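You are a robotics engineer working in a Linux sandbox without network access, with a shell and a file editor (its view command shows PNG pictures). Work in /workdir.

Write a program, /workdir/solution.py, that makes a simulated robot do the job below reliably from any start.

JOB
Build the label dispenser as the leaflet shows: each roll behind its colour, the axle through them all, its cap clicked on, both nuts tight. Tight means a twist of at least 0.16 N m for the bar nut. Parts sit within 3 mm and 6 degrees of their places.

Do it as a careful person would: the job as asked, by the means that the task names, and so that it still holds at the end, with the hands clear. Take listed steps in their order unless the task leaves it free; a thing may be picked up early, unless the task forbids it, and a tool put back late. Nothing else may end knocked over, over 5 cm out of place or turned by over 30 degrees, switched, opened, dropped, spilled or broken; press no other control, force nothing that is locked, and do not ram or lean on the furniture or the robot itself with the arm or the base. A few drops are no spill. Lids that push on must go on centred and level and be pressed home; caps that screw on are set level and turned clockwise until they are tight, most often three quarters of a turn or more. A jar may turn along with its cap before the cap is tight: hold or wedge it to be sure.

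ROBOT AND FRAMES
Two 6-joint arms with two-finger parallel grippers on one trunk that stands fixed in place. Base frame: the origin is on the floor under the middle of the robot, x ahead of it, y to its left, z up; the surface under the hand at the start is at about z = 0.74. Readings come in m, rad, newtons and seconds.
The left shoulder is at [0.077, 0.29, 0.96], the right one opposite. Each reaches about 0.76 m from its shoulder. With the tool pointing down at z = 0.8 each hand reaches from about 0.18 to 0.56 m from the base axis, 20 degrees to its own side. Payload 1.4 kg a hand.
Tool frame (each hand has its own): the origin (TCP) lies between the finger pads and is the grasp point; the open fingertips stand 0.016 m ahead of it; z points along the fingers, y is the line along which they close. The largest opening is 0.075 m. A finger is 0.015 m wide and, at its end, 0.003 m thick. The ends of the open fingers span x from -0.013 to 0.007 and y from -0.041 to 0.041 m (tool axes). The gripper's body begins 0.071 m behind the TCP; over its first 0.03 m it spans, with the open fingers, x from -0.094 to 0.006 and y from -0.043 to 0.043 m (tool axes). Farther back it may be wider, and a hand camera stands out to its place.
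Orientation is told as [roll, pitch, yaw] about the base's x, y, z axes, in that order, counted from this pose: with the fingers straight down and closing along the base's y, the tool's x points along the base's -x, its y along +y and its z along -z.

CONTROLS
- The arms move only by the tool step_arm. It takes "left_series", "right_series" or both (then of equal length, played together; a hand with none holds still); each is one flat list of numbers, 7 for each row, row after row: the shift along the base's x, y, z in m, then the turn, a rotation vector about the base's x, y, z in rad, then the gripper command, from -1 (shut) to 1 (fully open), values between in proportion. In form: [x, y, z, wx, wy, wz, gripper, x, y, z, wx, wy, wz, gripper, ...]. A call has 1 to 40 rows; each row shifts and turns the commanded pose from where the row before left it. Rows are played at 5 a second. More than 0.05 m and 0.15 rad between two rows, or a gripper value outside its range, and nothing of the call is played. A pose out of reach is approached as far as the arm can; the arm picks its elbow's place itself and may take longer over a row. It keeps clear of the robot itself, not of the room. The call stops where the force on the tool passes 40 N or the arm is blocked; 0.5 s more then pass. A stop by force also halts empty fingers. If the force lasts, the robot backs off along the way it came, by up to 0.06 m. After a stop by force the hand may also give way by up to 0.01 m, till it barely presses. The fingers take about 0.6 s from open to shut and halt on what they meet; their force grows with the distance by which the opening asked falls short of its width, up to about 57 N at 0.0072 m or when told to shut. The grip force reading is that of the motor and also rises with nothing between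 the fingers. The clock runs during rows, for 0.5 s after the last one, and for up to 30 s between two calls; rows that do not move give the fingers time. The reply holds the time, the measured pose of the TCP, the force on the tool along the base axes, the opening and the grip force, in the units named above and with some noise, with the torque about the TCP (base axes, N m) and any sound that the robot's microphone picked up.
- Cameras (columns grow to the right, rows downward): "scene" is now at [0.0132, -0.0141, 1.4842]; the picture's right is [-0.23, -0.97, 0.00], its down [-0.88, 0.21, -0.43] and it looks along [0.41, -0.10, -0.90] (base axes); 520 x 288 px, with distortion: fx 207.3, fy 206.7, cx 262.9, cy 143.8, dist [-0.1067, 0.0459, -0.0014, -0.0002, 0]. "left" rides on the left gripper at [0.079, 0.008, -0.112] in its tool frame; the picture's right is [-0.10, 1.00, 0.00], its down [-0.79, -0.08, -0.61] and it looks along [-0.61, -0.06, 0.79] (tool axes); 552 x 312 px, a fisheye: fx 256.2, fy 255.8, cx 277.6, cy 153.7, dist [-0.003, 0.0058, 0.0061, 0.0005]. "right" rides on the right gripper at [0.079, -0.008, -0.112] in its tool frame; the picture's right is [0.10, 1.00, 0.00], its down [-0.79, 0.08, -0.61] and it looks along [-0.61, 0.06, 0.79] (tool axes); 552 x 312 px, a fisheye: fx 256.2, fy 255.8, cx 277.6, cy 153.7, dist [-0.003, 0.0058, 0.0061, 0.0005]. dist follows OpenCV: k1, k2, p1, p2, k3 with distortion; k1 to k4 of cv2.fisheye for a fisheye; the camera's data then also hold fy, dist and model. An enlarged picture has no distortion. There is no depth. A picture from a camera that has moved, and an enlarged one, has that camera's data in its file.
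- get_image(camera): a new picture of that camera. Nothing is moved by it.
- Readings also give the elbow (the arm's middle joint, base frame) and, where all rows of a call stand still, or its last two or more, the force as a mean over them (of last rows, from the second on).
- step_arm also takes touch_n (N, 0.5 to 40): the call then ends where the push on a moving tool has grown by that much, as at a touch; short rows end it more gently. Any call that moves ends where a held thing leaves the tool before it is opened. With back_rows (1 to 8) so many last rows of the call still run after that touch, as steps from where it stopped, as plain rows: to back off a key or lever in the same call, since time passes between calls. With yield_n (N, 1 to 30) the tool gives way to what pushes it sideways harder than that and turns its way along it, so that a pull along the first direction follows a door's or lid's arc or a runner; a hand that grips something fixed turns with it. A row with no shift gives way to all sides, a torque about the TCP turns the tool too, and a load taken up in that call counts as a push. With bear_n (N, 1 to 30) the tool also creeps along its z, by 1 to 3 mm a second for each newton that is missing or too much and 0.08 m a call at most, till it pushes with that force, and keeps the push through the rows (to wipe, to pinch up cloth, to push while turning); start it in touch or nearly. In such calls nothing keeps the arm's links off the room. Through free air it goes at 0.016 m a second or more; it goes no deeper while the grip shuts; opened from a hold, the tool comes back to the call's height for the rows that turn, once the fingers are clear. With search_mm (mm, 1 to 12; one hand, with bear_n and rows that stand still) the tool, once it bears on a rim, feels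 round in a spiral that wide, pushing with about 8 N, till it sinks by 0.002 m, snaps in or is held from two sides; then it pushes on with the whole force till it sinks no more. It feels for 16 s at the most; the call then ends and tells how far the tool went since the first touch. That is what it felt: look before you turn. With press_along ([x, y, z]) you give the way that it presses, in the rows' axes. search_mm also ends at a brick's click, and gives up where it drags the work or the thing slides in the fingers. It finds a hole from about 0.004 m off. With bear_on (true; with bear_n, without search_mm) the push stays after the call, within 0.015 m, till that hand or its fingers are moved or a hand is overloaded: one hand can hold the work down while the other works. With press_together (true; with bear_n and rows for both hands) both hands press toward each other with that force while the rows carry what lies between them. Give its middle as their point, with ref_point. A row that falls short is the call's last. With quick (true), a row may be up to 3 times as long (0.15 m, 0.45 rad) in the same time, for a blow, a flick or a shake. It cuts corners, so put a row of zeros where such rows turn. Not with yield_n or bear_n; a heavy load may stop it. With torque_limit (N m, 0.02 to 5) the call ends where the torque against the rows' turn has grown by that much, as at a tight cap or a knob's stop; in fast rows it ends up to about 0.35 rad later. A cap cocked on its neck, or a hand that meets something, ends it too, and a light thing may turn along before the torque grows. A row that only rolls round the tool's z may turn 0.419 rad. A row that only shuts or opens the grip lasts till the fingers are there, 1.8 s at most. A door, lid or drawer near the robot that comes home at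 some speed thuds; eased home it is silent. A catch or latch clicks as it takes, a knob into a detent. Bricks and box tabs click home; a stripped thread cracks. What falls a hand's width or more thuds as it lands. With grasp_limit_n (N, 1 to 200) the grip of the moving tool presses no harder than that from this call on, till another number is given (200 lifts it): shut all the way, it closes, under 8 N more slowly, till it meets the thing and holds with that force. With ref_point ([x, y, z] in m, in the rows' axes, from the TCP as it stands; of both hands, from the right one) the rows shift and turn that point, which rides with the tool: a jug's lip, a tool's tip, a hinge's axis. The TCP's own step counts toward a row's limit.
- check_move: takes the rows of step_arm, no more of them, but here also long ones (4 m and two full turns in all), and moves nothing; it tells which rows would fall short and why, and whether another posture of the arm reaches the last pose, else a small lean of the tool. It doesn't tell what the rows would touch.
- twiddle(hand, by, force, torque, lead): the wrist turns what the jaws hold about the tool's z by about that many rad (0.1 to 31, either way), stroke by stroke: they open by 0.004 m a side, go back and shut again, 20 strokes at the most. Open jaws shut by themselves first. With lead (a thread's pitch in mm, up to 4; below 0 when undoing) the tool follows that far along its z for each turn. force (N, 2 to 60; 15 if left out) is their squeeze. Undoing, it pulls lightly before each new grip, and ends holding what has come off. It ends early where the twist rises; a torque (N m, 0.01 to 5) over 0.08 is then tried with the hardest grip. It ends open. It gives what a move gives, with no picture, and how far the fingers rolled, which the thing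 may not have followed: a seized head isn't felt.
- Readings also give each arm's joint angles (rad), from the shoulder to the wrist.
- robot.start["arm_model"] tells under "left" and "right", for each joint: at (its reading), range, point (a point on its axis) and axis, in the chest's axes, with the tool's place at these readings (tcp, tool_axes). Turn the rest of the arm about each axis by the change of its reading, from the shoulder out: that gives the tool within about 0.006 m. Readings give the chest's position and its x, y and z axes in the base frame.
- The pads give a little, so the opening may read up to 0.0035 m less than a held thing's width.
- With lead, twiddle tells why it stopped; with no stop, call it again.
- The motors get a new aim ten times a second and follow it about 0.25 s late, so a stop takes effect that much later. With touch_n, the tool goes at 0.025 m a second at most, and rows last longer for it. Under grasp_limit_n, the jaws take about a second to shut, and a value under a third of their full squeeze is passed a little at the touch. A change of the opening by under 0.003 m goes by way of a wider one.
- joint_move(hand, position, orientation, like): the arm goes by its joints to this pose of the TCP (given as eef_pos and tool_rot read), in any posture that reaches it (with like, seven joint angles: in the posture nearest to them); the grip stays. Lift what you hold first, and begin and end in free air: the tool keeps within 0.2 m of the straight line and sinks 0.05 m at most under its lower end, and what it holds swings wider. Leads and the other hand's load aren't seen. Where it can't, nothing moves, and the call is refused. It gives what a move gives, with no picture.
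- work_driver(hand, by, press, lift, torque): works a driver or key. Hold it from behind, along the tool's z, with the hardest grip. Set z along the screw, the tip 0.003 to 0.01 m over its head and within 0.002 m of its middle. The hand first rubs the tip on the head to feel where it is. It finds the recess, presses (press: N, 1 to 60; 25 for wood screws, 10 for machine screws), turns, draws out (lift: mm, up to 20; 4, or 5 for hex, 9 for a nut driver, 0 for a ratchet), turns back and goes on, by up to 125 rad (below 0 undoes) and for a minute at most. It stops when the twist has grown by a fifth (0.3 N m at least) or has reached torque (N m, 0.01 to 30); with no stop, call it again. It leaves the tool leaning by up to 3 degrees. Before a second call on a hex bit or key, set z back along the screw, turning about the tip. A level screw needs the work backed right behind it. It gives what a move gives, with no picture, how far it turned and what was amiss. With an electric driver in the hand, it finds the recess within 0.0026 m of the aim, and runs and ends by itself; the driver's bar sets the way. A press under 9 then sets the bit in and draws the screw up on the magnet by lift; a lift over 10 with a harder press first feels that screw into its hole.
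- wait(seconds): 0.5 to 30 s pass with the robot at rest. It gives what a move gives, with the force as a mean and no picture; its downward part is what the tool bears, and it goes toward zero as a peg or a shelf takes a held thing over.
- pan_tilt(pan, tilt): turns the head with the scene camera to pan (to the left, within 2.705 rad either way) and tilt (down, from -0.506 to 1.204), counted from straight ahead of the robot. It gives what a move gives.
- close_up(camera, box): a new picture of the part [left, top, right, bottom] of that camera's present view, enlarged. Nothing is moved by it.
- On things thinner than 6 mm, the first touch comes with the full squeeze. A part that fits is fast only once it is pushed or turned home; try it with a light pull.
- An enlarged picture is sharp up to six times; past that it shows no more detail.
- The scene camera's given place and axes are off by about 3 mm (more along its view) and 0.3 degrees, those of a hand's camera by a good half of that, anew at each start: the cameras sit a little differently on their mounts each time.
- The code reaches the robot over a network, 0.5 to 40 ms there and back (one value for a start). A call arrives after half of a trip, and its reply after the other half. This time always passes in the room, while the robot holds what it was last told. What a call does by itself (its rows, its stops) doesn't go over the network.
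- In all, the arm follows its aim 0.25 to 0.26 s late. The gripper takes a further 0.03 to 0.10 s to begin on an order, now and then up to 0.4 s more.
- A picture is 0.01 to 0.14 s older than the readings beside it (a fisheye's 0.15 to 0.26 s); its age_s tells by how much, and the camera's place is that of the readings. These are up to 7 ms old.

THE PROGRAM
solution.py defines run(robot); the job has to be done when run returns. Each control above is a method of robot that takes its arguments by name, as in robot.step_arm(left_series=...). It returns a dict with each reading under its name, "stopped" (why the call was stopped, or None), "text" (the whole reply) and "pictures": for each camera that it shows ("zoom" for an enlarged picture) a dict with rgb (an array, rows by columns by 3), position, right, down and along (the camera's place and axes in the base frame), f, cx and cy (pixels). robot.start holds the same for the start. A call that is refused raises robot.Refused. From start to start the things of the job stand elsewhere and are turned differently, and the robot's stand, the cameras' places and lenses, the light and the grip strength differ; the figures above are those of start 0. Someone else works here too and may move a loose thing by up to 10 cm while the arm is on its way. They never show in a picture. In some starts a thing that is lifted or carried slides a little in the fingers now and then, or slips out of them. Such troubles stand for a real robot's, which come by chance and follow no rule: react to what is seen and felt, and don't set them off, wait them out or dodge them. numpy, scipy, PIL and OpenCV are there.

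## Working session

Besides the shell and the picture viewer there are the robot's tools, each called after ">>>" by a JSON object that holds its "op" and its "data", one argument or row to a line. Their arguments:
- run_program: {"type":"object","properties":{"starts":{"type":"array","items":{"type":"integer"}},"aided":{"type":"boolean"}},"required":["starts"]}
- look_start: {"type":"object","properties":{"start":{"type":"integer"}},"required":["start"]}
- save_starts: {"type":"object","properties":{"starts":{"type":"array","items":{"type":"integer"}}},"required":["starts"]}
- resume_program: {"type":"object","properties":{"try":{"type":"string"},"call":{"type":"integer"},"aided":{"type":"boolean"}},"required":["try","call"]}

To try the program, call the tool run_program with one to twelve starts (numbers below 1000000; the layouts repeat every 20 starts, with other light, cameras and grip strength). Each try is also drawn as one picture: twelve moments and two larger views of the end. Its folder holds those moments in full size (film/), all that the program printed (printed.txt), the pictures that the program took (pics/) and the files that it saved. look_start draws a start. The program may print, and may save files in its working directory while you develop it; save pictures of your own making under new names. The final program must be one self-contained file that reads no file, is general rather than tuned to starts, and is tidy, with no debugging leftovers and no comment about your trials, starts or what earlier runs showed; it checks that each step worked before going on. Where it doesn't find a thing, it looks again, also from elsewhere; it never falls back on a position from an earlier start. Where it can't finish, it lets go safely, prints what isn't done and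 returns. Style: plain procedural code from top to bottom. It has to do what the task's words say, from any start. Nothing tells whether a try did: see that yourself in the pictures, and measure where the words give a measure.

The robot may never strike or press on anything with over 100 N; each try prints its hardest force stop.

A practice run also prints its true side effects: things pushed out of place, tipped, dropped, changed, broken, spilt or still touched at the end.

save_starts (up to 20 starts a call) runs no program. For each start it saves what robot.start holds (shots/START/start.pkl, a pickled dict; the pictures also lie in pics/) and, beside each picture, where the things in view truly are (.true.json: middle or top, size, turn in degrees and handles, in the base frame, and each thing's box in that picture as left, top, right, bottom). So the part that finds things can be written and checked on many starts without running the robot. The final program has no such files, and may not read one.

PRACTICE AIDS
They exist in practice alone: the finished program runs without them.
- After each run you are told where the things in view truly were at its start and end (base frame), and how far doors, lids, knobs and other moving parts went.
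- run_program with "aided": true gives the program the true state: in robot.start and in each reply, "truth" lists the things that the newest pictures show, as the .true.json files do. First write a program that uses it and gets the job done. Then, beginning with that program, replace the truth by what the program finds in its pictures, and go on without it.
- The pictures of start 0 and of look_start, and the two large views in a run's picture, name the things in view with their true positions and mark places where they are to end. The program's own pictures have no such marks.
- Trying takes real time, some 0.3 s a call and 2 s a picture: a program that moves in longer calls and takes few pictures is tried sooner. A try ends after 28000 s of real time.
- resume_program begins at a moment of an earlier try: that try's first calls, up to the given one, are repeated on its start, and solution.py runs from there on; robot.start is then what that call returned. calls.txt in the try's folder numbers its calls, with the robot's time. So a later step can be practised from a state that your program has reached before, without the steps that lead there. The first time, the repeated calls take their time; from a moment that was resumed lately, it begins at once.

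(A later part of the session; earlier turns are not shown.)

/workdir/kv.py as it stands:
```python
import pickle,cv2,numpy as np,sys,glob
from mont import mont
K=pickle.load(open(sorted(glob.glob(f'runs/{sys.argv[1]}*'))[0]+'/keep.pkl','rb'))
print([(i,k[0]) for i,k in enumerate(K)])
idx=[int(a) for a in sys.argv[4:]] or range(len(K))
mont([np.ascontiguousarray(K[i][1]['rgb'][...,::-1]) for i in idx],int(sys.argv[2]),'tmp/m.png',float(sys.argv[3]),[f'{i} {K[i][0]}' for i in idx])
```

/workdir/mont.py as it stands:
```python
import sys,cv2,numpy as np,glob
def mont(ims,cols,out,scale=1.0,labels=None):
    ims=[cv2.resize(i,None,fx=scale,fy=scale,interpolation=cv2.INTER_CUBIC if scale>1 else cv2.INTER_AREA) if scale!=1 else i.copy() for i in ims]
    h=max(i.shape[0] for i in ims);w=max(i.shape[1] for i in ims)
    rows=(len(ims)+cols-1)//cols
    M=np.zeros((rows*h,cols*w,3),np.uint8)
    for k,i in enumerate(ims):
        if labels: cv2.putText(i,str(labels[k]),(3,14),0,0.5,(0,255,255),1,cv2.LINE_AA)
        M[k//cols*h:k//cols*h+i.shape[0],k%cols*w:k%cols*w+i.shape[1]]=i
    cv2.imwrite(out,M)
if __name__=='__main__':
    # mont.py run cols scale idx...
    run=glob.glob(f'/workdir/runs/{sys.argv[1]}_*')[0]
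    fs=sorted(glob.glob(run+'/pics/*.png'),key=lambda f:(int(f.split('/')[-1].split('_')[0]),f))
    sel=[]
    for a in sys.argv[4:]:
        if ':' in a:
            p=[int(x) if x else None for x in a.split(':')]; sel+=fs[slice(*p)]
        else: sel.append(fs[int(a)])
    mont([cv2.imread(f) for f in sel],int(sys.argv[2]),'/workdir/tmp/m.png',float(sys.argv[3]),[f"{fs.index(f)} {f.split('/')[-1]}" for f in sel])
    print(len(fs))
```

```bash
cd /workdir; L=runs/019_start3/log.txt; grep -E "sits|SNAP|FAIL|plan " $L | cut -c1-150; awk '/SNAP purple/,0' $L | cut -c1-175; python3 kv.py 019 4 0.8
```

```text
   fit2 plate 2 ['r'] FAIL  moved [ 0. -0.  0.  0.  0.  0.]
   sits plate 2 True [0. 0. 0. 0. 0. 0.]
   sits plate 5 True [ 0.33 -0.17  0.58 -0.01  0.   -0.11]
   fit4 plate 1 ['r'] FAIL  moved [ 0.  0.  0.  0. -0.  0.]
   sits plate 1 True [ 0.  0. -0.  0.  0.  0.]
   fit5 plate 3 ['r'] FAIL  moved [ 0.  0.  0.  0. -0.  0.]
   sits plate 3 True [ 0.  0. -0.  0.  0.  0.]
   sits plate 4 True [ 0.42  0.18  1.16 -0.09  0.01 -0.04]
   sits plate 6 True [ 0.3  -0.14  0.51 -0.13  0.    0.03]
   sits plate 7 True [ 0.17  0.22  0.52 -0.18  0.04  0.07]
   plan right 0.49 False from [ 395.05 -227.82  784.03   13.33  -13.58   88.2 ] to [335.04  39.35 806.03  13.33 -13.58  88.2 ] 0.7
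   sits orange roll True [ 0.29  1.61  0.41  0.28 -0.77 -0.05]
SNAP orange call 805 wall 747 cpu 5
   plan right 0.61 False from [ 278.39 -305.79  783.89   13.33  -13.58   88.17] to [334.38   5.19 805.88  13.33 -13.58  88.17] 1.0
   sits yellow roll True [ 0.16  1.74  0.23  0.2  -0.41  0.1 ]
SNAP yellow call 845 wall 790 cpu 10
   plan right 0.49 False from [ 279.76 -225.93  783.65   13.33  -13.58   88.15] to [333.62 -28.95 805.64  13.33 -13.58  88.15] 0.9
   fit60 green roll ['r'] FAIL 0.574 47 0.39 moved [-0.  0.  0. -0.  0.  0.]
   sits green roll True [ 0.65  2.47  1.96  3.92  0.21 -0.49]
SNAP green call 881 wall 829 cpu 14
   plan right 1.08 False from [ 391.53 -388.2   783.55   13.33  -13.58   88.15] to [332.9  -62.98 805.56  13.33 -13.58  88.15] 1.4
   sits blue roll True [ 0.29  0.99  0.96  0.17 -0.38 -0.17]
SNAP blue call 925 wall 873 cpu 19
   plan right 0.49 False from [ 393.05 -308.26  783.49   13.33  -13.58   88.15] to [332.19 -97.03 805.5   13.33 -13.58  88.15] 0.8
   sits purple roll True [ 0.06  0.18  1.5   0.17 -0.23  0.01]
SNAP purple call 963 wall 912 cpu 24
   plan right 0.44 False from [418.06 -52.06 773.41  11.11 -11.32  88.36] to [ 328.59 -277.34  806.42   11.11  -11.32   88.36] 0.5
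   fit112 base ['s'] FAIL  moved [ 0. -0. -0.  0.  0. -0.]
   fit115 base ['s'] FAIL  moved [ 0. -0.  0. -0. -0.  0.]
   fit118 base ['s'] FAIL  moved [ 0. -0.  0.  0.  0.  0.]
SNAP half call 1006 wall 964 cpu 27
SNAP knob call 1017 wall 979 cpu 27
SNAP purple call 963 wall 912 cpu 24
>> plan_route axle [   0. -231.   30.    0.    0.    0.] . . . 0.135
   plan right 0.44 False from [418.06 -52.06 773.41  11.11 -11.32  88.36] to [ 328.59 -277.34  806.42   11.11  -11.32   88.36] 0.5
>> pick axle .
#964 t=1043.7 step_arm right n=4 d=[85.24 44.32  4.17 -3.42  0.42 -0.25]  p [0.4124, -0.0402, 0.865] F [-4.5, -2.0, 0.1] M [0.06, 0.03, -0.01] gap 0.0259 
   fit106 axle ['r'] ok 0.735 136 0.916 moved [ 1.3 -1.1 -1.4 -0.2  0.1  0.2]
#966 t=1045.3 step_arm right n=4 d=[  2.86  -1.56 -59.09  -0.32   0.09   0.42]  p [0.4163, -0.0427, 0.8057] F [-4.7, -2.5, 1.7] M [-0.01, 0.05, -0.03] gap 0.0259 
>> steer right . . 0.003
   fit107 axle ['r'] ok 0.828 169 1.1 moved [-0.9  1.9 -1.1 -0.2  0.1 -0. ]
#968 t=1046.5 step_arm right n=2 d=[-1.56  2.91 -0.84 -0.13 -0.06  0.14]  p [0.4152, -0.0401, 0.8055] F [-2.9, -2.3, 0.6] M [-0.01, 0.06, -0.02] gap 0.0259 
   fit108 axle ['r'] ok 0.864 169 2.83 moved [-1.9  2.7  0.1  0.1  0.   0.3]
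#970 t=1047.7 step_arm right n=2 d=[-2.29  2.78 -0.19  0.22 -0.14  0.06]  p [0.4118, -0.0371, 0.8032] F [-2.0, -1.0, -1.3] M [-0.01, -0.01, -0.01] gap 0.0259 
   fit109 axle ['r'] ok 0.795 166 1.09 moved [-0.5  0.9  0.3  0.  -0.   0. ]
   steer -> 1.24
#972 t=1049.2 step_arm right n=4 d=[  1.19  -0.35 -27.91   0.21  -0.1   -0.32]  p [0.4135, -0.0371, 0.7778] F [-3.4, -2.8, 1.6] M [0.05, -0.03, 0.03] gap 0.0259 
>> steer right . . 0.0015 2
   fit110 axle ['r'] ok 0.883 171 0.806 moved [ 0.9 -0.2  0.6  0.  -0.1 -0.2]
   steer -> 1.15
#974 t=1050.6 step_arm right n=2 d=[0. 0. 0. 0. 0. 0.] {'grasp_limit_n': 200} p [0.4137, -0.0376, 0.7772] F [-0.9, -0.8, 1.8] M [-0.06, -0.03, -0.03] gap 0.009 
#975 t=1052.7 step_arm right n=8 d=[ 0.    0.   90.47  0.    0.    0.  ]  p [0.4131, -0.0372, 0.8644] F [0.8, -0.5, -2.4] M [0.01, 0.01, 0.0] gap 0.009 
#976 t=1055.4 step_arm right n=11 d=[ -85.28 -233.18    1.22    0.1    -0.4    -0.45]  p [0.3299, -0.2719, 0.868] F [1.0, 1.1, -2.0] M [-0.03, -0.04, 0.0] gap 0.009 
#977 t=1058.4 step_arm left n=12 d=[-170.27 -340.15  -47.97   -1.59    7.61   33.58]  p [0.1974, -0.0723, 0.9188] F [0.0, 4.6, -0.4] M [-0.05, 0.04, -0.06] gap 0.0749 
   fit111 base ['l'] ok 0.716 162 2.43 moved [ 1.6 -1.5  2.6 -0.7 -0.2  0.5]
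#979 t=1060.0 step_arm right n=4 d=[ -1.4   -5.52 -55.42   0.13  -0.12   0.44]  p [0.3265, -0.2775, 0.8137] F [-0.3, 0.9, 1.0] M [-0.02, 0.02, -0.07] gap 0.009 
>> steer right . . 0.001
   fit112 base ['s'] FAIL  moved [ 0. -0. -0.  0.  0. -0.]
   fit113 base ['l'] ok 0.929 56 2.97 moved [-0.7 -0.3  1.  -0.2  0.   0. ]
   fit114 axle ['s', 'l'] ok 0.912 194 1.22 moved [-1.2 -0.5  1.7  1.   0.   0.3]
#982 t=1061.7 step_arm right n=4 d=[ 3.    8.72 -6.1  -0.98  0.15 -0.08]  p [0.3294, -0.2667, 0.8063] F [-3.3, -1.8, -0.5] M [0.03, 0.01, 0.02] gap 0.009 
   fit115 base ['s'] FAIL  moved [ 0. -0.  0. -0. -0.  0.]
   fit116 base ['l'] ok 0.942 52 0.868 moved [-0.2  0.1  0.2 -0.   0.  -0. ]
   fit117 axle ['s', 'l'] ok 0.938 176 0.742 moved [-0.  -1.   0.  -0.   0.  -0.2]
#985 t=1063.0 step_arm right n=2 d=[-0.29 -1.    1.37 -0.72 -0.2  -0.54]  p [0.3295, -0.2686, 0.8075] F [-1.8, -1.7, -0.9] M [0.0, 0.01, 0.06] gap 0.009 
   fit118 base ['s'] FAIL  moved [ 0. -0.  0.  0.  0.  0.]
   fit119 base ['l'] ok 0.923 52 0.733 moved [-0.1  0.   0.1 -0.   0.  -0. ]
   fit120 axle ['s', 'l'] ok 0.973 182 1.37 moved [ 0.3  1.6 -0.4  0.1 -0.  -0. ]
   steer -> 1.0
>> feel_along right . 0.135 0.01 0.008
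#988 t=1064.8 step_arm right n=4 d=[ 0.17  8.   -0.    0.    0.    0.  ]  p [0.3292, -0.2596, 0.8077] F [-3.2, -0.4, 0.1] M [0.03, 0.05, 0.07] gap 0.009 
#989 t=1066.1 step_arm right n=4 d=[ 0.17  8.   -0.    0.    0.    0.  ]  p [0.3283, -0.2527, 0.8075] F [3.0, -2.0, -0.4] M [0.21, 0.08, 0.02] gap 0.009 
#990 t=1067.4 step_arm right n=4 d=[ 0.17  8.   -0.    0.    0.    0.  ]  p [0.3291, -0.2433, 0.8075] F [-2.0, -0.9, -0.2] M [0.0, 0.05, 0.04] gap 0.009 
#991 t=1068.7 step_arm right n=4 d=[ 0.17  8.   -0.    0.    0.    0.  ]  p [0.3292, -0.2351, 0.8079] F [0.5, -0.8, -1.2] M [0.04, 0.03, 0.08] gap 0.009 
#992 t=1070.0 step_arm right n=4 d=[ 0.17  8.   -0.    0.    0.    0.  ]  p [0.3292, -0.2268, 0.8076] F [-2.9, -1.2, 0.2] M [-0.01, 0.05, 0.08] gap 0.009 
#993 t=1071.3 step_arm right n=4 d=[ 0.17  8.   -0.    0.    0.    0.  ]  p [0.3297, -0.2188, 0.8081] F [-3.4, -1.2, -1.4] M [0.05, -0.02, 0.07] gap 0.009 
#994 t=1072.7 step_arm right n=4 d=[ 0.17  8.   -0.    0.    0.    0.  ]  p [0.3302, -0.2105, 0.8089] F [-3.0, -1.2, -0.2] M [0.03, 0.0, 0.04] gap 0.009 
#995 t=1074.0 step_arm right n=4 d=[ 0.17  8.   -0.    0.    0.    0.  ]  p [0.3297, -0.2025, 0.8084] F [-3.4, -1.5, -0.4] M [0.03, 0.04, 0.08] gap 0.009 
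#996 t=1075.3 step_arm right n=4 d=[ 0.17  8.   -0.    0.    0.    0.  ]  p [0.3294, -0.1937, 0.8081] F [-2.7, -2.2, 0.4] M [0.06, 0.02, 0.04] gap 0.009 
#997 t=1076.6 step_arm right n=4 d=[ 0.17  8.   -0.    0.    0.    0.  ]  p [0.3299, -0.1874, 0.8079] F [-3.6, -2.7, 0.9] M [0.09, 0.01, 0.11] gap 0.009 
#998 t=1077.9 step_arm right n=4 d=[ 0.17  8.   -0.    0.    0.    0.  ]  p [0.3294, -0.1787, 0.8084] F [-2.9, -1.7, 1.0] M [0.06, 0.02, 0.11] gap 0.009 
#999 t=1079.2 step_arm right n=4 d=[ 0.17  8.   -0.    0.    0.    0.  ]  p [0.3292, -0.1713, 0.8084] F [-3.4, -2.8, 0.9] M [0.12, 0.05, 0.08] gap 0.009 
#1000 t=1080.6 step_arm right n=4 d=[ 0.17  8.   -0.    0.    0.    0.  ]  p [0.3296, -0.1633, 0.8084] F [-3.0, -2.8, 1.6] M [0.12, 0.05, 0.05] gap 0.009 
#1001 t=1081.9 step_arm right n=4 d=[ 0.17  8.   -0.    0.    0.    0.  ]  p [0.3294, -0.1557, 0.8086] F [-3.4, -2.1, 1.7] M [0.1, 0.04, 0.08] gap 0.009 
#1002 t=1083.2 step_arm right n=4 d=[ 0.17  8.   -0.    0.    0.    0.  ]  p [0.3291, -0.1471, 0.8084] F [-4.7, -3.8, 3.2] M [0.19, -0.03, 0.09] gap 0.009 
#1003 t=1084.5 step_arm right n=4 d=[ 0.17  8.   -0.    0.    0.    0.  ]  p [0.3293, -0.1397, 0.8086] F [-3.7, -2.3, 2.4] M [0.11, 0.06, 0.07] gap 0.009 
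#1004 t=1085.8 step_arm right n=4 d=[ 0.17  8.   -0.    0.    0.    0.  ]  p [0.3287, -0.1328, 0.8085] F [-3.1, -4.3, 3.8] M [0.17, 0.04, 0.08] gap 0.009 
   feel_along -> 0.0
AXLE 0.0 [  1.01 -96.08  29.49  -0.65   0.62  -0.16]
#1005 t=1086.9 step_arm right n=2 d=[0. 0. 0. 0. 0. 0.]  p [0.3335, -0.1304, 0.807] F [2.7, 0.9, 0.1] M [0.01, 0.05, 0.03] gap 0.0212 
#1006 t=1088.5 step_arm right n=5 d=[ 0.    0.   55.06  0.    0.    0.  ]  p [0.335, -0.1299, 0.8615] F [0.1, 0.6, -1.6] M [0.05, -0.01, 0.05] gap 0.0212 
SNAP half call 1006 wall 964 cpu 27
#1007 t=1092.4 step_arm left n=17 d=[ 41.72 551.09  51.37   8.63  39.58  22.99]  p [0.241, 0.4772, 0.967] F [-3.4, -1.4, -2.5] M [-0.01, 0.0, -0.02] gap 0.0749 
#1008 t=1095.5 step_arm right n=13 d=[ -3.14 -97.59   2.07  -3.53  19.41 -87.99]  p [0.3308, -0.2269, 0.8655] F [4.0, 0.6, -1.3] M [0.05, 0.0, 0.05] gap 0.0 
#1009 t=1097.1 step_arm right n=5 d=[  1.24   0.48 -53.95  -0.28  -0.23  -0.51]  p [0.3313, -0.2269, 0.8123] F [-0.2, -0.8, 1.1] M [-0.02, 0.06, 0.1] gap 0.0 
#1010 t=1098.0 step_arm right n=2 d=[ 0.85  0.45 -0.74  0.12 -0.25  0.29]  p [0.3327, -0.2268, 0.8108] F [-4.6, -0.5, 0.7] M [-0.03, -0.04, -0.03] gap 0.0 
>> feel_along right . 0.1155840834547337 0.008 0.006
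#1011 t=1099.1 step_arm right n=3 d=[ 0.12  6.   -0.    0.    0.    0.  ]  p [0.3333, -0.2209, 0.8111] F [-1.6, -1.2, 0.7] M [0.04, -0.03, 0.05] gap 0.0 
#1012 t=1100.2 step_arm right n=3 d=[ 0.12  6.   -0.    0.    0.    0.  ]  p [0.333, -0.2148, 0.8113] F [-2.6, -1.4, 0.0] M [0.04, -0.01, 0.0] gap 0.0 
#1013 t=1101.3 step_arm right n=3 d=[ 0.12  6.   -0.    0.    0.    0.  ]  p [0.3333, -0.2098, 0.8118] F [-3.1, -1.1, 0.5] M [0.01, -0.03, 0.07] gap 0.0 
#1014 t=1102.5 step_arm right n=3 d=[ 0.12  6.   -0.    0.    0.    0.  ]  p [0.3335, -0.2049, 0.8114] F [-3.1, -2.7, 1.6] M [0.05, -0.03, 0.03] gap 0.0 
#1015 t=1103.6 step_arm right n=3 d=[ 0.12  6.   -0.    0.    0.    0.  ]  p [0.3321, -0.2014, 0.8112] F [-3.1, -3.9, 2.1] M [0.0, -0.01, 0.05] gap 0.0 
#1016 t=1104.7 step_arm right n=3 d=[ 0.12  6.   -0.    0.    0.    0.  ]  p [0.3319, -0.1993, 0.8111] F [-3.1, -4.5, 3.2] M [0.05, -0.05, 0.03] gap 0.0 
#1017 t=1105.8 step_arm right n=3 d=[ 0.12  6.   -0.    0.    0.    0.  ]  p [0.3319, -0.1974, 0.8107] F [-3.4, -6.9, 4.3] M [0.06, 0.01, 0.05] gap 0.0 
   feel_along -> 11.12
KNOB 0.011116066146948917 [   0.16 -202.9    39.78    1.47 -179.67   -7.99]
SNAP knob call 1017 wall 979 cpu 27
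[(0, 'side'), (1, 'end'), (2, 'end'), (3, 'end')]
```

View /workdir/tmp/m.png

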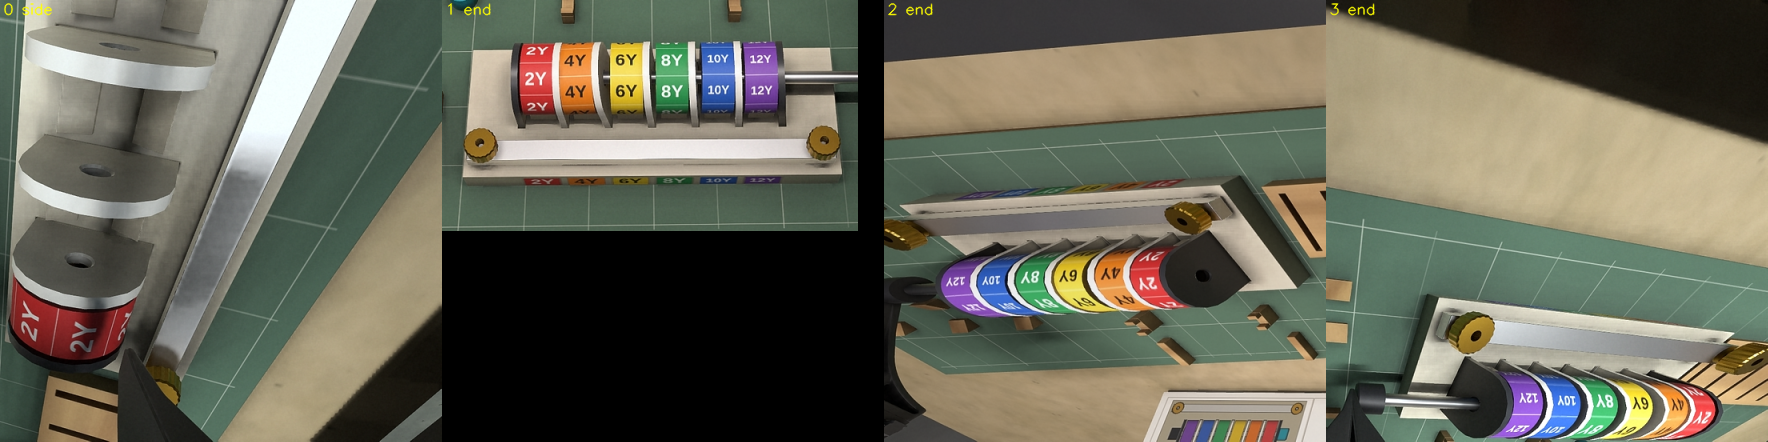

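```bash
cd /workdir && ls && wc -l src/*.py && cat build.py
```

```text
ba1.py
ba2.py
ba3.py
build.py
dims.py
dims2.py
exp1.py
exp10.py
exp2.py
exp3.py
exp4.py
exp5.py
exp6.py
exp7.py
exp8.py
exp9.py
explib.py
fing.py
fm.py
geo0.py
kv.py
mont.py
off.py
pics
rect.py
runs
shots
solution.py
src
start0
t1.py
t2.py
t3.py
t4.py
t5.py
t6.py
t7.py
t8.py
tmp
   96 src/a_geometry.py
  156 src/b_shapes.py
  181 src/c_filter.py
  285 src/d_vision.py
  104 src/dev.py
   89 src/e_motion.py
   93 src/f_search.py
  135 src/g_planning.py
  180 src/h_handling.py
  152 src/j_assembly.py
 1471 total
import sys,glob
# build.py [exp.py] [--final]
parts=sorted(glob.glob('/workdir/src/[a-z]_*.py'))
s=''.join(open(p).read() for p in parts)
if '--final' not in sys.argv:
    s+='\n\n'+open('/workdir/src/dev.py').read()
    for a in sys.argv[1:]: s+=open(a).read()
else: s=s.rstrip()+'\n'
compile(s,'solution.py','exec')
open('/workdir/solution.py','w').write(s)
```

```bash
cd /workdir && cat src/a_geometry.py src/b_shapes.py src/c_filter.py
```

```text
"""Builds the label dispenser: guide bar, nuts, end plates, dividers, rolls, axle and cap.

The arms' own readings are a few millimetres and degrees off, so every step is guided by pictures.
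One Kalman filter holds the errors of the arms and cameras and the poses of all parts; it is fed by
fitting the parts' outlines to the edges in enlarged pictures.
"""
import itertools

import cv2
import numpy as np
from scipy.spatial import ConvexHull

HANDS = ("left", "right")
X, Y, Z = np.eye(3)
TOOL_DOWN = np.diag([-1.0, 1.0, -1.0])
MAX_OPENING = 0.075

ROBOT = {}    # the robot, its newest readings and the cameras' lenses
ARMS = {}     # for each hand: kinematic model, read pose, opening, what it holds
FRAMES = {}   # parts, fingers and cameras, each posed on a parent frame
BELIEF = {}   # the filter's state vector and covariance


class Trouble(Exception):
    """A step did not work."""


# ---------------------------------------------------------------- rigid motions

def turn(vector):
    """Rotation matrix of a rotation vector."""
    return cv2.Rodrigues(np.asarray(vector, float))[0]


def turn_vector(rotation):
    """Rotation vector of a rotation matrix."""
    sine = (rotation - rotation.T)[[2, 0, 1], [1, 2, 0]] / 2
    if np.linalg.norm(sine) < 1e-3 and np.trace(rotation) > 0:
        return sine
    return cv2.Rodrigues(np.ascontiguousarray(rotation))[0].ravel()


def pose(position=(0, 0, 0), rotation=np.eye(3)):
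    matrix = np.eye(4)
    matrix[:3, :3] = rotation
    matrix[:3, 3] = position
    return matrix


def inverse(matrix):
    return pose(-matrix[:3, :3].T @ matrix[:3, 3], matrix[:3, :3].T)


def apply(matrix, points):
    return np.asarray(points, float) @ matrix[:3, :3].T + matrix[:3, 3]


def shifted(matrix, shift):
    return pose(shift) @ matrix


def turned_about(point, vector):
    """The motion that turns everything about an axis through a point."""
    rotation = turn(vector)
    return pose(point - rotation @ point, rotation)


def difference(goal, start):
    """Shift and rotation vector that lead from one pose to another."""
    return np.r_[goal[:3, 3] - start[:3, 3], turn_vector(goal[:3, :3] @ start[:3, :3].T)]


def unit(vector):
    return vector / np.linalg.norm(vector, axis=-1, keepdims=True)


def angle_between(first, second):
    return np.arctan2(np.linalg.norm(np.cross(first, second)), first @ second)


def shortest_turn(start, end):
    """Rotation vector that takes one direction to another."""
    axis = np.cross(start, end)
    return axis / max(np.linalg.norm(axis), 1e-9) * angle_between(start, end)


def downward(yaw=0.0, pitch=0.0, roll=0.0):
    """Tool orientation: straight down, then tilted, then turned about the vertical."""
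    return turn(yaw * Z) @ turn(pitch * Y) @ turn(roll * X) @ TOOL_DOWN


def twists(axes, points):
    """Columns of velocity at the origin and spin, for turns about axes through points."""
    return np.vstack([np.cross(points, axes).T, axes.T])


# ---------------------------------------------------------------- the kit and the hands (metres)

BASE_HEIGHT = 0.022
BASE_FRONT, BASE_BACK, BASE_HALF = -0.068, 0.040, 0.145
SLOT_PITCH, SLOT_DEPTH = 0.034, 0.014
STUD_X, STUD_Y, STUD_HEIGHT, WASHER_HEIGHT = -0.052, 0.128, 0.0226, 0.0016
BAR_HEIGHT = 0.012
PLATE_RADIUS, PLATE_FOOT, PLATE_HALF, PLATE_HOLE = 0.028, 0.044, 0.0025, 0.0063
AXLE_HEIGHT = PLATE_FOOT - SLOT_DEPTH
AXLE_HALF, KNOB_LENGTH = 0.121, 0.018
ROLL_RADIUS, ROLL_HALF = 0.027, 0.012
NUT_HEIGHT, NUT_BOSS, NUT_PITCH = 0.017, 0.005, 0.001
CAP_HALF = 0.010
FINGER_TIP = 0.0156
ALONG_Y = pose(rotation=turn(-np.pi / 2 * X))


def polyline(corners, step=0.003, closed=False):
    """Edge samples, each a point and a direction, along straight lines."""
    corners = np.array(corners, float)
    ends = np.roll(corners, -1, axis=0) if closed else corners[1:]
    samples = []
    for start, end in zip(corners, ends):
        count = max(1, round(np.linalg.norm(end - start) / step))
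        along = (np.arange(count)[:, None] + 0.5) / count
        samples.append(np.hstack([start + along * (end - start), np.tile(unit(end - start), (count, 1))]))
    return np.vstack(samples)


def ring(radius, centre, count=32):
    """Edge samples on a circle about the z axis."""
    angles = np.linspace(0, 2 * np.pi, count, endpoint=False)
    outward = np.c_[np.cos(angles), np.sin(angles), 0 * angles]
    return np.hstack([np.array(centre) + radius * outward, np.cross(Z, outward)])


def placed(matrix, edges):
    return np.hstack([apply(matrix, edges[:, :3]), edges[:, 3:] @ matrix[:3, :3].T])


def rectangle(xs, ys, z):
    return [(xs[0], ys[0], z), (xs[1], ys[0], z), (xs[1], ys[1], z), (xs[0], ys[1], z)]


def box(xs, ys, zs):
    return np.array(list(itertools.product(xs, ys, zs)), float)


def turned_body(profile, count=24):
    """Corners of a body of revolution about z, given as (radius, height) pairs."""
    return np.vstack([ring(radius, (0, 0, height), count)[:, :3] for radius, height in profile])


def shape(edges=(), solids=(), rounds=()):
    """A model: sharp edges, convex solids (as corners) and cylinders (pose, radius, from, to)."""
    planes = [np.unique(ConvexHull(corners).equations.round(7), axis=0) for corners in solids]
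    edges = np.vstack([np.zeros((0, 6)), *edges])
    return {"edges": edges, "rounds": list(rounds), "corners": list(solids), "planes": planes,
            "points": np.vstack([edges[:, :3], *solids])}


def base_shape():
    outline = (BASE_FRONT, BASE_BACK), (-BASE_HALF, BASE_HALF)
    edges = [polyline(rectangle(*outline, 0), 0.004, True)]
    solids, rounds = [box(*outline, (-BASE_HEIGHT, 0))], []
    for y in np.arange(-3, 4) * SLOT_PITCH:
        edges.append(polyline(rectangle((-0.0285, 0.0285), (y - 0.003, y + 0.003), 0), 0.003, True))
    for y, side in itertools.product(np.arange(-2.5, 3) * SLOT_PITCH, (-1, 1)):
        section = [(0.006, 0), (0.0195, 0), (0.0205, 0.011)]
        solids.append(np.array([(side * x, y + half, z) for x, z in section for half in (-0.01, 0.01)]))
    for y in (-STUD_Y, STUD_Y):
        stud = pose((STUD_X, y, 0))
        edges.append(ring(0.008, (STUD_X, y, WASHER_HEIGHT), 16))
        solids.append(apply(stud, turned_body([(0.003, 0), (0.003, STUD_HEIGHT)], 12)))
        rounds.append((stud, 0.003, 0.004, STUD_HEIGHT - 0.002))
    return shape(edges, solids, rounds)


def bar_shape():
    outline, top = ((-0.008, 0.008), (-0.14, 0.14)), BAR_HEIGHT / 2
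    edges = [polyline(rectangle(*outline, z), 0.004, True) for z in (-top, top)]
    edges += [polyline([(x, y, -top), (x, y, top)]) for x, y in itertools.product(*outline)]
    edges += [ring(0.0036, (0, y, z), 16) for y in (-STUD_Y, STUD_Y) for z in (-top, top)]
    return shape(edges, [box(*outline, (-top, top))])


def plate_shape():
    """The origin is the middle of the hole; the plate's thickness lies along y."""
    arc = [(PLATE_RADIUS * np.cos(a), PLATE_RADIUS * np.sin(a)) for a in np.linspace(0, np.pi, 11)]
    outline = arc + [(-PLATE_RADIUS, -PLATE_FOOT), (PLATE_RADIUS, -PLATE_FOOT)]
    faces = [np.array([(x, y, z) for x, z in outline]) for y in (-PLATE_HALF, PLATE_HALF)]
    edges = [polyline(face, 0.0025, True) for face in faces]
    edges += [polyline([faces[0][k], faces[1][k]], 0.001) for k in (-2, -1)]
    edges += [placed(ALONG_Y, ring(PLATE_HOLE, (0, 0, y), 20)) for y in (-PLATE_HALF, PLATE_HALF)]
    return shape(edges, [np.vstack(faces)])


def roll_shape():
    edges = [placed(ALONG_Y, ring(radius, (0, 0, y), count))
             for y in (-ROLL_HALF, ROLL_HALF) for radius, count in ((ROLL_RADIUS, 64), (0.012, 20))]
    body = turned_body([(ROLL_RADIUS, -ROLL_HALF), (ROLL_RADIUS, ROLL_HALF)])
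    return shape(edges, [apply(ALONG_Y, body)], [(ALONG_Y, ROLL_RADIUS, -ROLL_HALF, ROLL_HALF)])


def axle_shape():
    """The tip points along y."""
    neck, cone = KNOB_LENGTH - AXLE_HALF, AXLE_HALF - 0.01
    knob = [(0.012, 0.001 - AXLE_HALF), (0.012, neck)]
    edges = [placed(ALONG_Y, ring(radius, (0, 0, y), 32)) for radius, y in knob]
    edges.append(placed(ALONG_Y, ring(0.002, (0, 0, AXLE_HALF), 12)))
    bodies = [turned_body(knob), turned_body([(0.005, neck), (0.005, cone), (0.002, AXLE_HALF)], 16)]
    rounds = [(ALONG_Y, 0.012, knob[0][1], neck), (ALONG_Y, 0.005, neck, cone)]
    return shape(edges, [apply(ALONG_Y, body) for body in bodies], rounds)


def nut_shape():
    """The origin is the middle of the underside."""
    head = [(0.0118, NUT_BOSS + 0.0004), (0.0118, NUT_HEIGHT - 0.001), (0.0109, NUT_HEIGHT)]
    boss = [(0.0073, 0), (0.0073, NUT_BOSS)]
    edges = [ring(radius, (0, 0, z), 40) for radius, z in head[:2]]
    edges += [ring(0.0033, (0, 0, NUT_HEIGHT), 32), ring(0.0073, (0, 0, 0), 20)]
    return shape(edges, [turned_body(head), turned_body(boss)], [(pose(), 0.012, head[0][1], head[1][1])])


def cap_shape():
    """The closed end points along z."""
    profile = [(0.012, -CAP_HALF), (0.012, CAP_HALF - 0.002), (0.010, CAP_HALF)]
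    edges = [ring(radius, (0, 0, z), 40) for radius, z in profile]
    return shape(edges, [turned_body(profile)], [(pose(), 0.012, -CAP_HALF, CAP_HALF - 0.002)])


def finger_shape(side):
    """One finger in tool axes, with its pad in the plane y = 0."""
    mirror = np.array([1, side, 1])
    tip = box((-0.0057, 0.0058), (0, 0.0029), (FINGER_TIP,)) * mirror
    knee = box((-0.0291, 0.0056), (0, 0.0079), (-0.0105,)) * mirror
    root = box((-0.083, 0.007), (0, 0.0305), (-0.071,)) * mirror
    edges = [polyline([tip[2], tip[0], knee[0]], 0.001),
             polyline([tip[3], knee[3], 0.7 * knee[3] + 0.3 * root[3]], 0.001)]
    return shape(edges, [np.vstack([tip, knee]), np.vstack([knee, root])])


def hand_shape():
    """The gripper's body and motor in tool axes."""
    motor = apply(pose((-0.044, 0, 0)), turned_body([(0.032, -0.19), (0.032, -0.09)], 12))
    return shape([], [box((-0.094, 0.006), (-0.048, 0.048), (-0.101, -0.071)), motor])


SHAPES = {"base": base_shape(), "bar": bar_shape(), "plate": plate_shape(), "roll": roll_shape(),
          "axle": axle_shape(), "nut": nut_shape(), "cap": cap_shape(), "hand": hand_shape(),
          "finger -1": finger_shape(-1), "finger 1": finger_shape(1), "none": shape(),
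          "camera": shape([], [box((-0.016, 0.016), (-0.016, 0.016), (-0.032, -0.002))]),
          "leaflet": shape([], [box((0.205, 0.3), (-0.23, 0.23), (-BASE_HEIGHT, 0.3))])}
OBSTACLES = ("base", "bar", "plate", "roll", "axle", "nut", "cap", "leaflet")


# ---------------------------------------------------------------- kinematics

def chain(hand, angles):
    """The tool's pose and each joint's axis and place at these joint angles."""
    arm = ARMS[hand]
    motion, axes, points = pose(), [], []
    for axis, point, angle in zip(arm["axes"], arm["points"], angles - arm["home"]):
        axes.append(motion[:3, :3] @ axis)
        points.append(apply(motion, point))
        motion = motion @ turned_about(point, angle * axis)
    return motion @ arm["tool"], np.array(axes), np.array(points)


def joints_for(hand, goal):
    """Joint angles that put the tool at a pose, and the smallest room that a joint has left."""
    arm = ARMS[hand]
    reach = goal[:3, 3] - 0.044 * goal[:3, 0] - 0.15 * goal[:3, 2] - arm["points"][0]
    heading = np.arctan2(reach[1], reach[0]) * arm["axes"][0][2]
    angles = np.array([heading, 0.6, 1.5, 1.0, 1.57, 0.0])
    for _ in range(25):
        tool, axes, points = chain(hand, angles)
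        error = difference(goal, tool)
        if np.abs(error).max() < 1e-4:
            low, high = arm["range"].T
            return angles, min((angles - low).min(), (high - angles).min(), angles[2] - 0.25)
        jacobian = twists(axes, points - tool[:3, 3])
        step = np.linalg.solve(jacobian.T @ jacobian + 1e-5 * np.eye(6), jacobian.T @ error)
        angles = angles + step / max(1.0, np.abs(step).max() / 0.6)
    return angles, -1.0


def gravity_torques(tool, axes, points):
    """Rough torque of the arm's own weight on each joint."""
    weights = [(1, 1.5, points[1:3].mean(0)), (2, 1.0, points[2:4].mean(0)), (3, 0.5, points[4]),
               (5, 0.9, apply(tool, (-0.03, 0, -0.11)))]
    torques = np.zeros(6)
    for last, mass, centre in weights:
        moments = np.cross(centre - points, -9.81 * mass * Z)
        torques[:last + 1] += (moments * axes).sum(1)[:last + 1]
    return torques


# ---------------------------------------------------------------- the filter

JOINT_OFFSET = np.array([0.012, 0.025, 0.02, 0.04, 0.04, 0.05])
JOINT_SAG = np.array([0, 0.001, 0.001, 0.012, 0.010, 0])
JOINT_PLAY = np.array([0.003, 0.002, 0.003, 0.003, 0.003, 0.003])


def new_states(spread, mean=0.0):
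    """Appends states to the filter and returns their indices."""
    count = len(BELIEF["mean"])
    BELIEF["mean"] = np.r_[BELIEF["mean"], np.zeros(len(spread)) + mean]
    BELIEF["cov"] = np.pad(BELIEF["cov"], (0, len(spread)))
    indices = np.arange(count, count + len(spread))
    BELIEF["cov"][indices, indices] = np.square(spread)
    return indices


def fade(indices, keep, spread):
    """Lets states forget: each keeps a share of its value and tends to the given spread."""
    BELIEF["mean"][indices] *= keep
    BELIEF["cov"][indices] *= np.reshape(keep, (-1, 1))
    BELIEF["cov"][:, indices] *= keep
    BELIEF["cov"][indices, indices] += (1 - np.square(keep)) * np.square(spread)


def loosen(name, spread):
    """Allows for a part having moved by about this much, in its own axes."""
    indices = FRAMES[name]["states"]
    BELIEF["cov"][indices, indices] += np.square(spread)


def set_frame(name, parent, local, spread, kind=None):
    """Poses a frame on its parent, forgetting what was known of it."""
    if name not in FRAMES:
        FRAMES[name] = {"states": new_states(np.zeros(6)), "kind": kind or "none"}
    FRAMES[name].update(parent=parent, local=local, lost=False)
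    fade(FRAMES[name]["states"], np.zeros(6), spread)


def attach(name, parent, spread):
    """Hands a part over to another parent, where it is now."""
    set_frame(name, parent, inverse(where(parent)) @ where(name), spread)


def arm_error(hand, angles, mean):
    """The motion from the read to the true tool pose, and its change with the filter's states."""
    arm = ARMS[hand]
    read, axes, points = chain(hand, angles)
    torques = gravity_torques(read, axes, points)
    error = mean[arm["offset"]] + mean[arm["play"]] + mean[arm["sag"]] * torques
    true, axes, points = chain(hand, angles + error)
    jacobian = np.zeros((6, len(mean)))
    jacobian[:, arm["offset"]] = jacobian[:, arm["play"]] = twists(axes, points)
    jacobian[:, arm["sag"]] = twists(axes, points) * torques
    return true @ inverse(read), jacobian


def frame(name, mean):
    """The pose of a hand or frame, and its twist for a change of each of the filter's states."""
    if name == "room":
        return pose(), np.zeros((6, len(mean)))
    if name in HANDS:
        error, jacobian = arm_error(name, ARMS[name]["angles"], mean)
        return error @ ARMS[name]["read"], jacobian
    entry = FRAMES[name]
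    matrix, jacobian = frame(entry["parent"], mean)
    error = mean[entry["states"]]
    matrix = matrix @ entry["local"] @ pose(error[:3], turn(error[3:]))
    jacobian[:3, entry["states"][:3]] = matrix[:3, :3] @ turn(-error[3:])
    jacobian[:, entry["states"][3:]] = twists(matrix[:3, :3].T, matrix[:3, 3])
    return matrix, jacobian


def where(name, seen_from="room"):
    """The best estimate of a pose."""
    return inverse(frame(seen_from, BELIEF["mean"])[0]) @ frame(name, BELIEF["mean"])[0]


def reading_for(hand, goal):
    """The pose that the arm reads when the tool truly is at the goal, with its joint angles."""
    mean = BELIEF["mean"].copy()
    mean[ARMS[hand]["play"]] = 0
    reading = inverse(arm_error(hand, ARMS[hand]["angles"], mean)[0]) @ goal
    angles, room = joints_for(hand, reading)
    return inverse(arm_error(hand, angles, mean)[0]) @ goal, angles, room


def note_readings(reply):
    """Takes over the readings of a reply, and lets the filter follow the arms."""
    ROBOT["last"] = reply
    for hand in HANDS:
        arm = ARMS[hand]
        roll, pitch, yaw = reply[hand + "_tool_rot"]
        angles = np.array(reply[hand + "_joint angles"])[arm["joints"]]
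        travel = np.abs(angles - arm["angles"])
        if travel.max() > 0:
            fade(arm["play"], np.exp(-travel / 0.02 - travel.max() / 0.2), JOINT_PLAY)
            BELIEF["cov"][arm["offset"], arm["offset"]] += min(travel.max(), 0.5) * 0.002 ** 2
        arm.update(read=pose(reply[hand + "_eef_pos"], downward(yaw, pitch, roll)), angles=angles,
                   gap=reply[hand + "_finger_gap"])
        for side in (-1, 1):
            FRAMES[f"{hand} finger {side}"]["local"] = pose(side * arm["gap"] / 2 * Y)


def camera_pose(picture):
    axes = np.array([picture["right"], picture["down"], picture["along"]], float).T
    return pose(picture["position"], turn(turn_vector(axes)))


def set_up(robot):
    """Fills the tables from what the robot tells at the start."""
    start = robot.start
    for table in (ROBOT, ARMS, FRAMES, BELIEF):
        table.clear()
    ROBOT.update(robot=robot, lenses=dict(start["pictures"]), random=np.random.default_rng(0))
    BELIEF.update(mean=np.zeros(0), cov=np.zeros((0, 0)))
    chest = pose(start["chest position"], np.array(start["chest axes"], float).T)
    for hand in HANDS:
        model = start["arm_model"][hand]
        joints = np.flatnonzero(np.abs(model["axis"]).sum(1))
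        home = np.array(model["at"])[joints]
        ARMS[hand] = {
            "joints": joints, "home": home, "angles": home, "range": np.array(model["range"])[joints],
            "axes": unit(np.array(model["axis"])[joints]) @ chest[:3, :3].T,
            "points": apply(chest, np.array(model["point"])[joints]),
            "tool": chest @ pose(model["tcp"], turn(turn_vector(np.array(model["tool_axes"]).T))),
            "offset": new_states(JOINT_OFFSET), "play": new_states(JOINT_PLAY),
            "sag": new_states(JOINT_SAG / 2, JOINT_SAG), "opening": MAX_OPENING, "holds": None}
        set_frame(hand + " body", hand, pose(), np.zeros(6), "hand")
        for side in (-1, 1):
            set_frame(f"{hand} finger {side}", hand, pose(), np.zeros(6), f"finger {side}")
    note_readings(start)
    for hand in HANDS:
        mount = inverse(ARMS[hand]["read"]) @ camera_pose(start["pictures"][hand])
        set_frame(hand + " camera", hand, mount, [0.002] * 3 + [0.003] * 3, "camera")
    set_frame("scene camera", "room", camera_pose(start["pictures"]["scene"]),
              [0.003, 0.003, 0.005] + [0.005] * 3)
```

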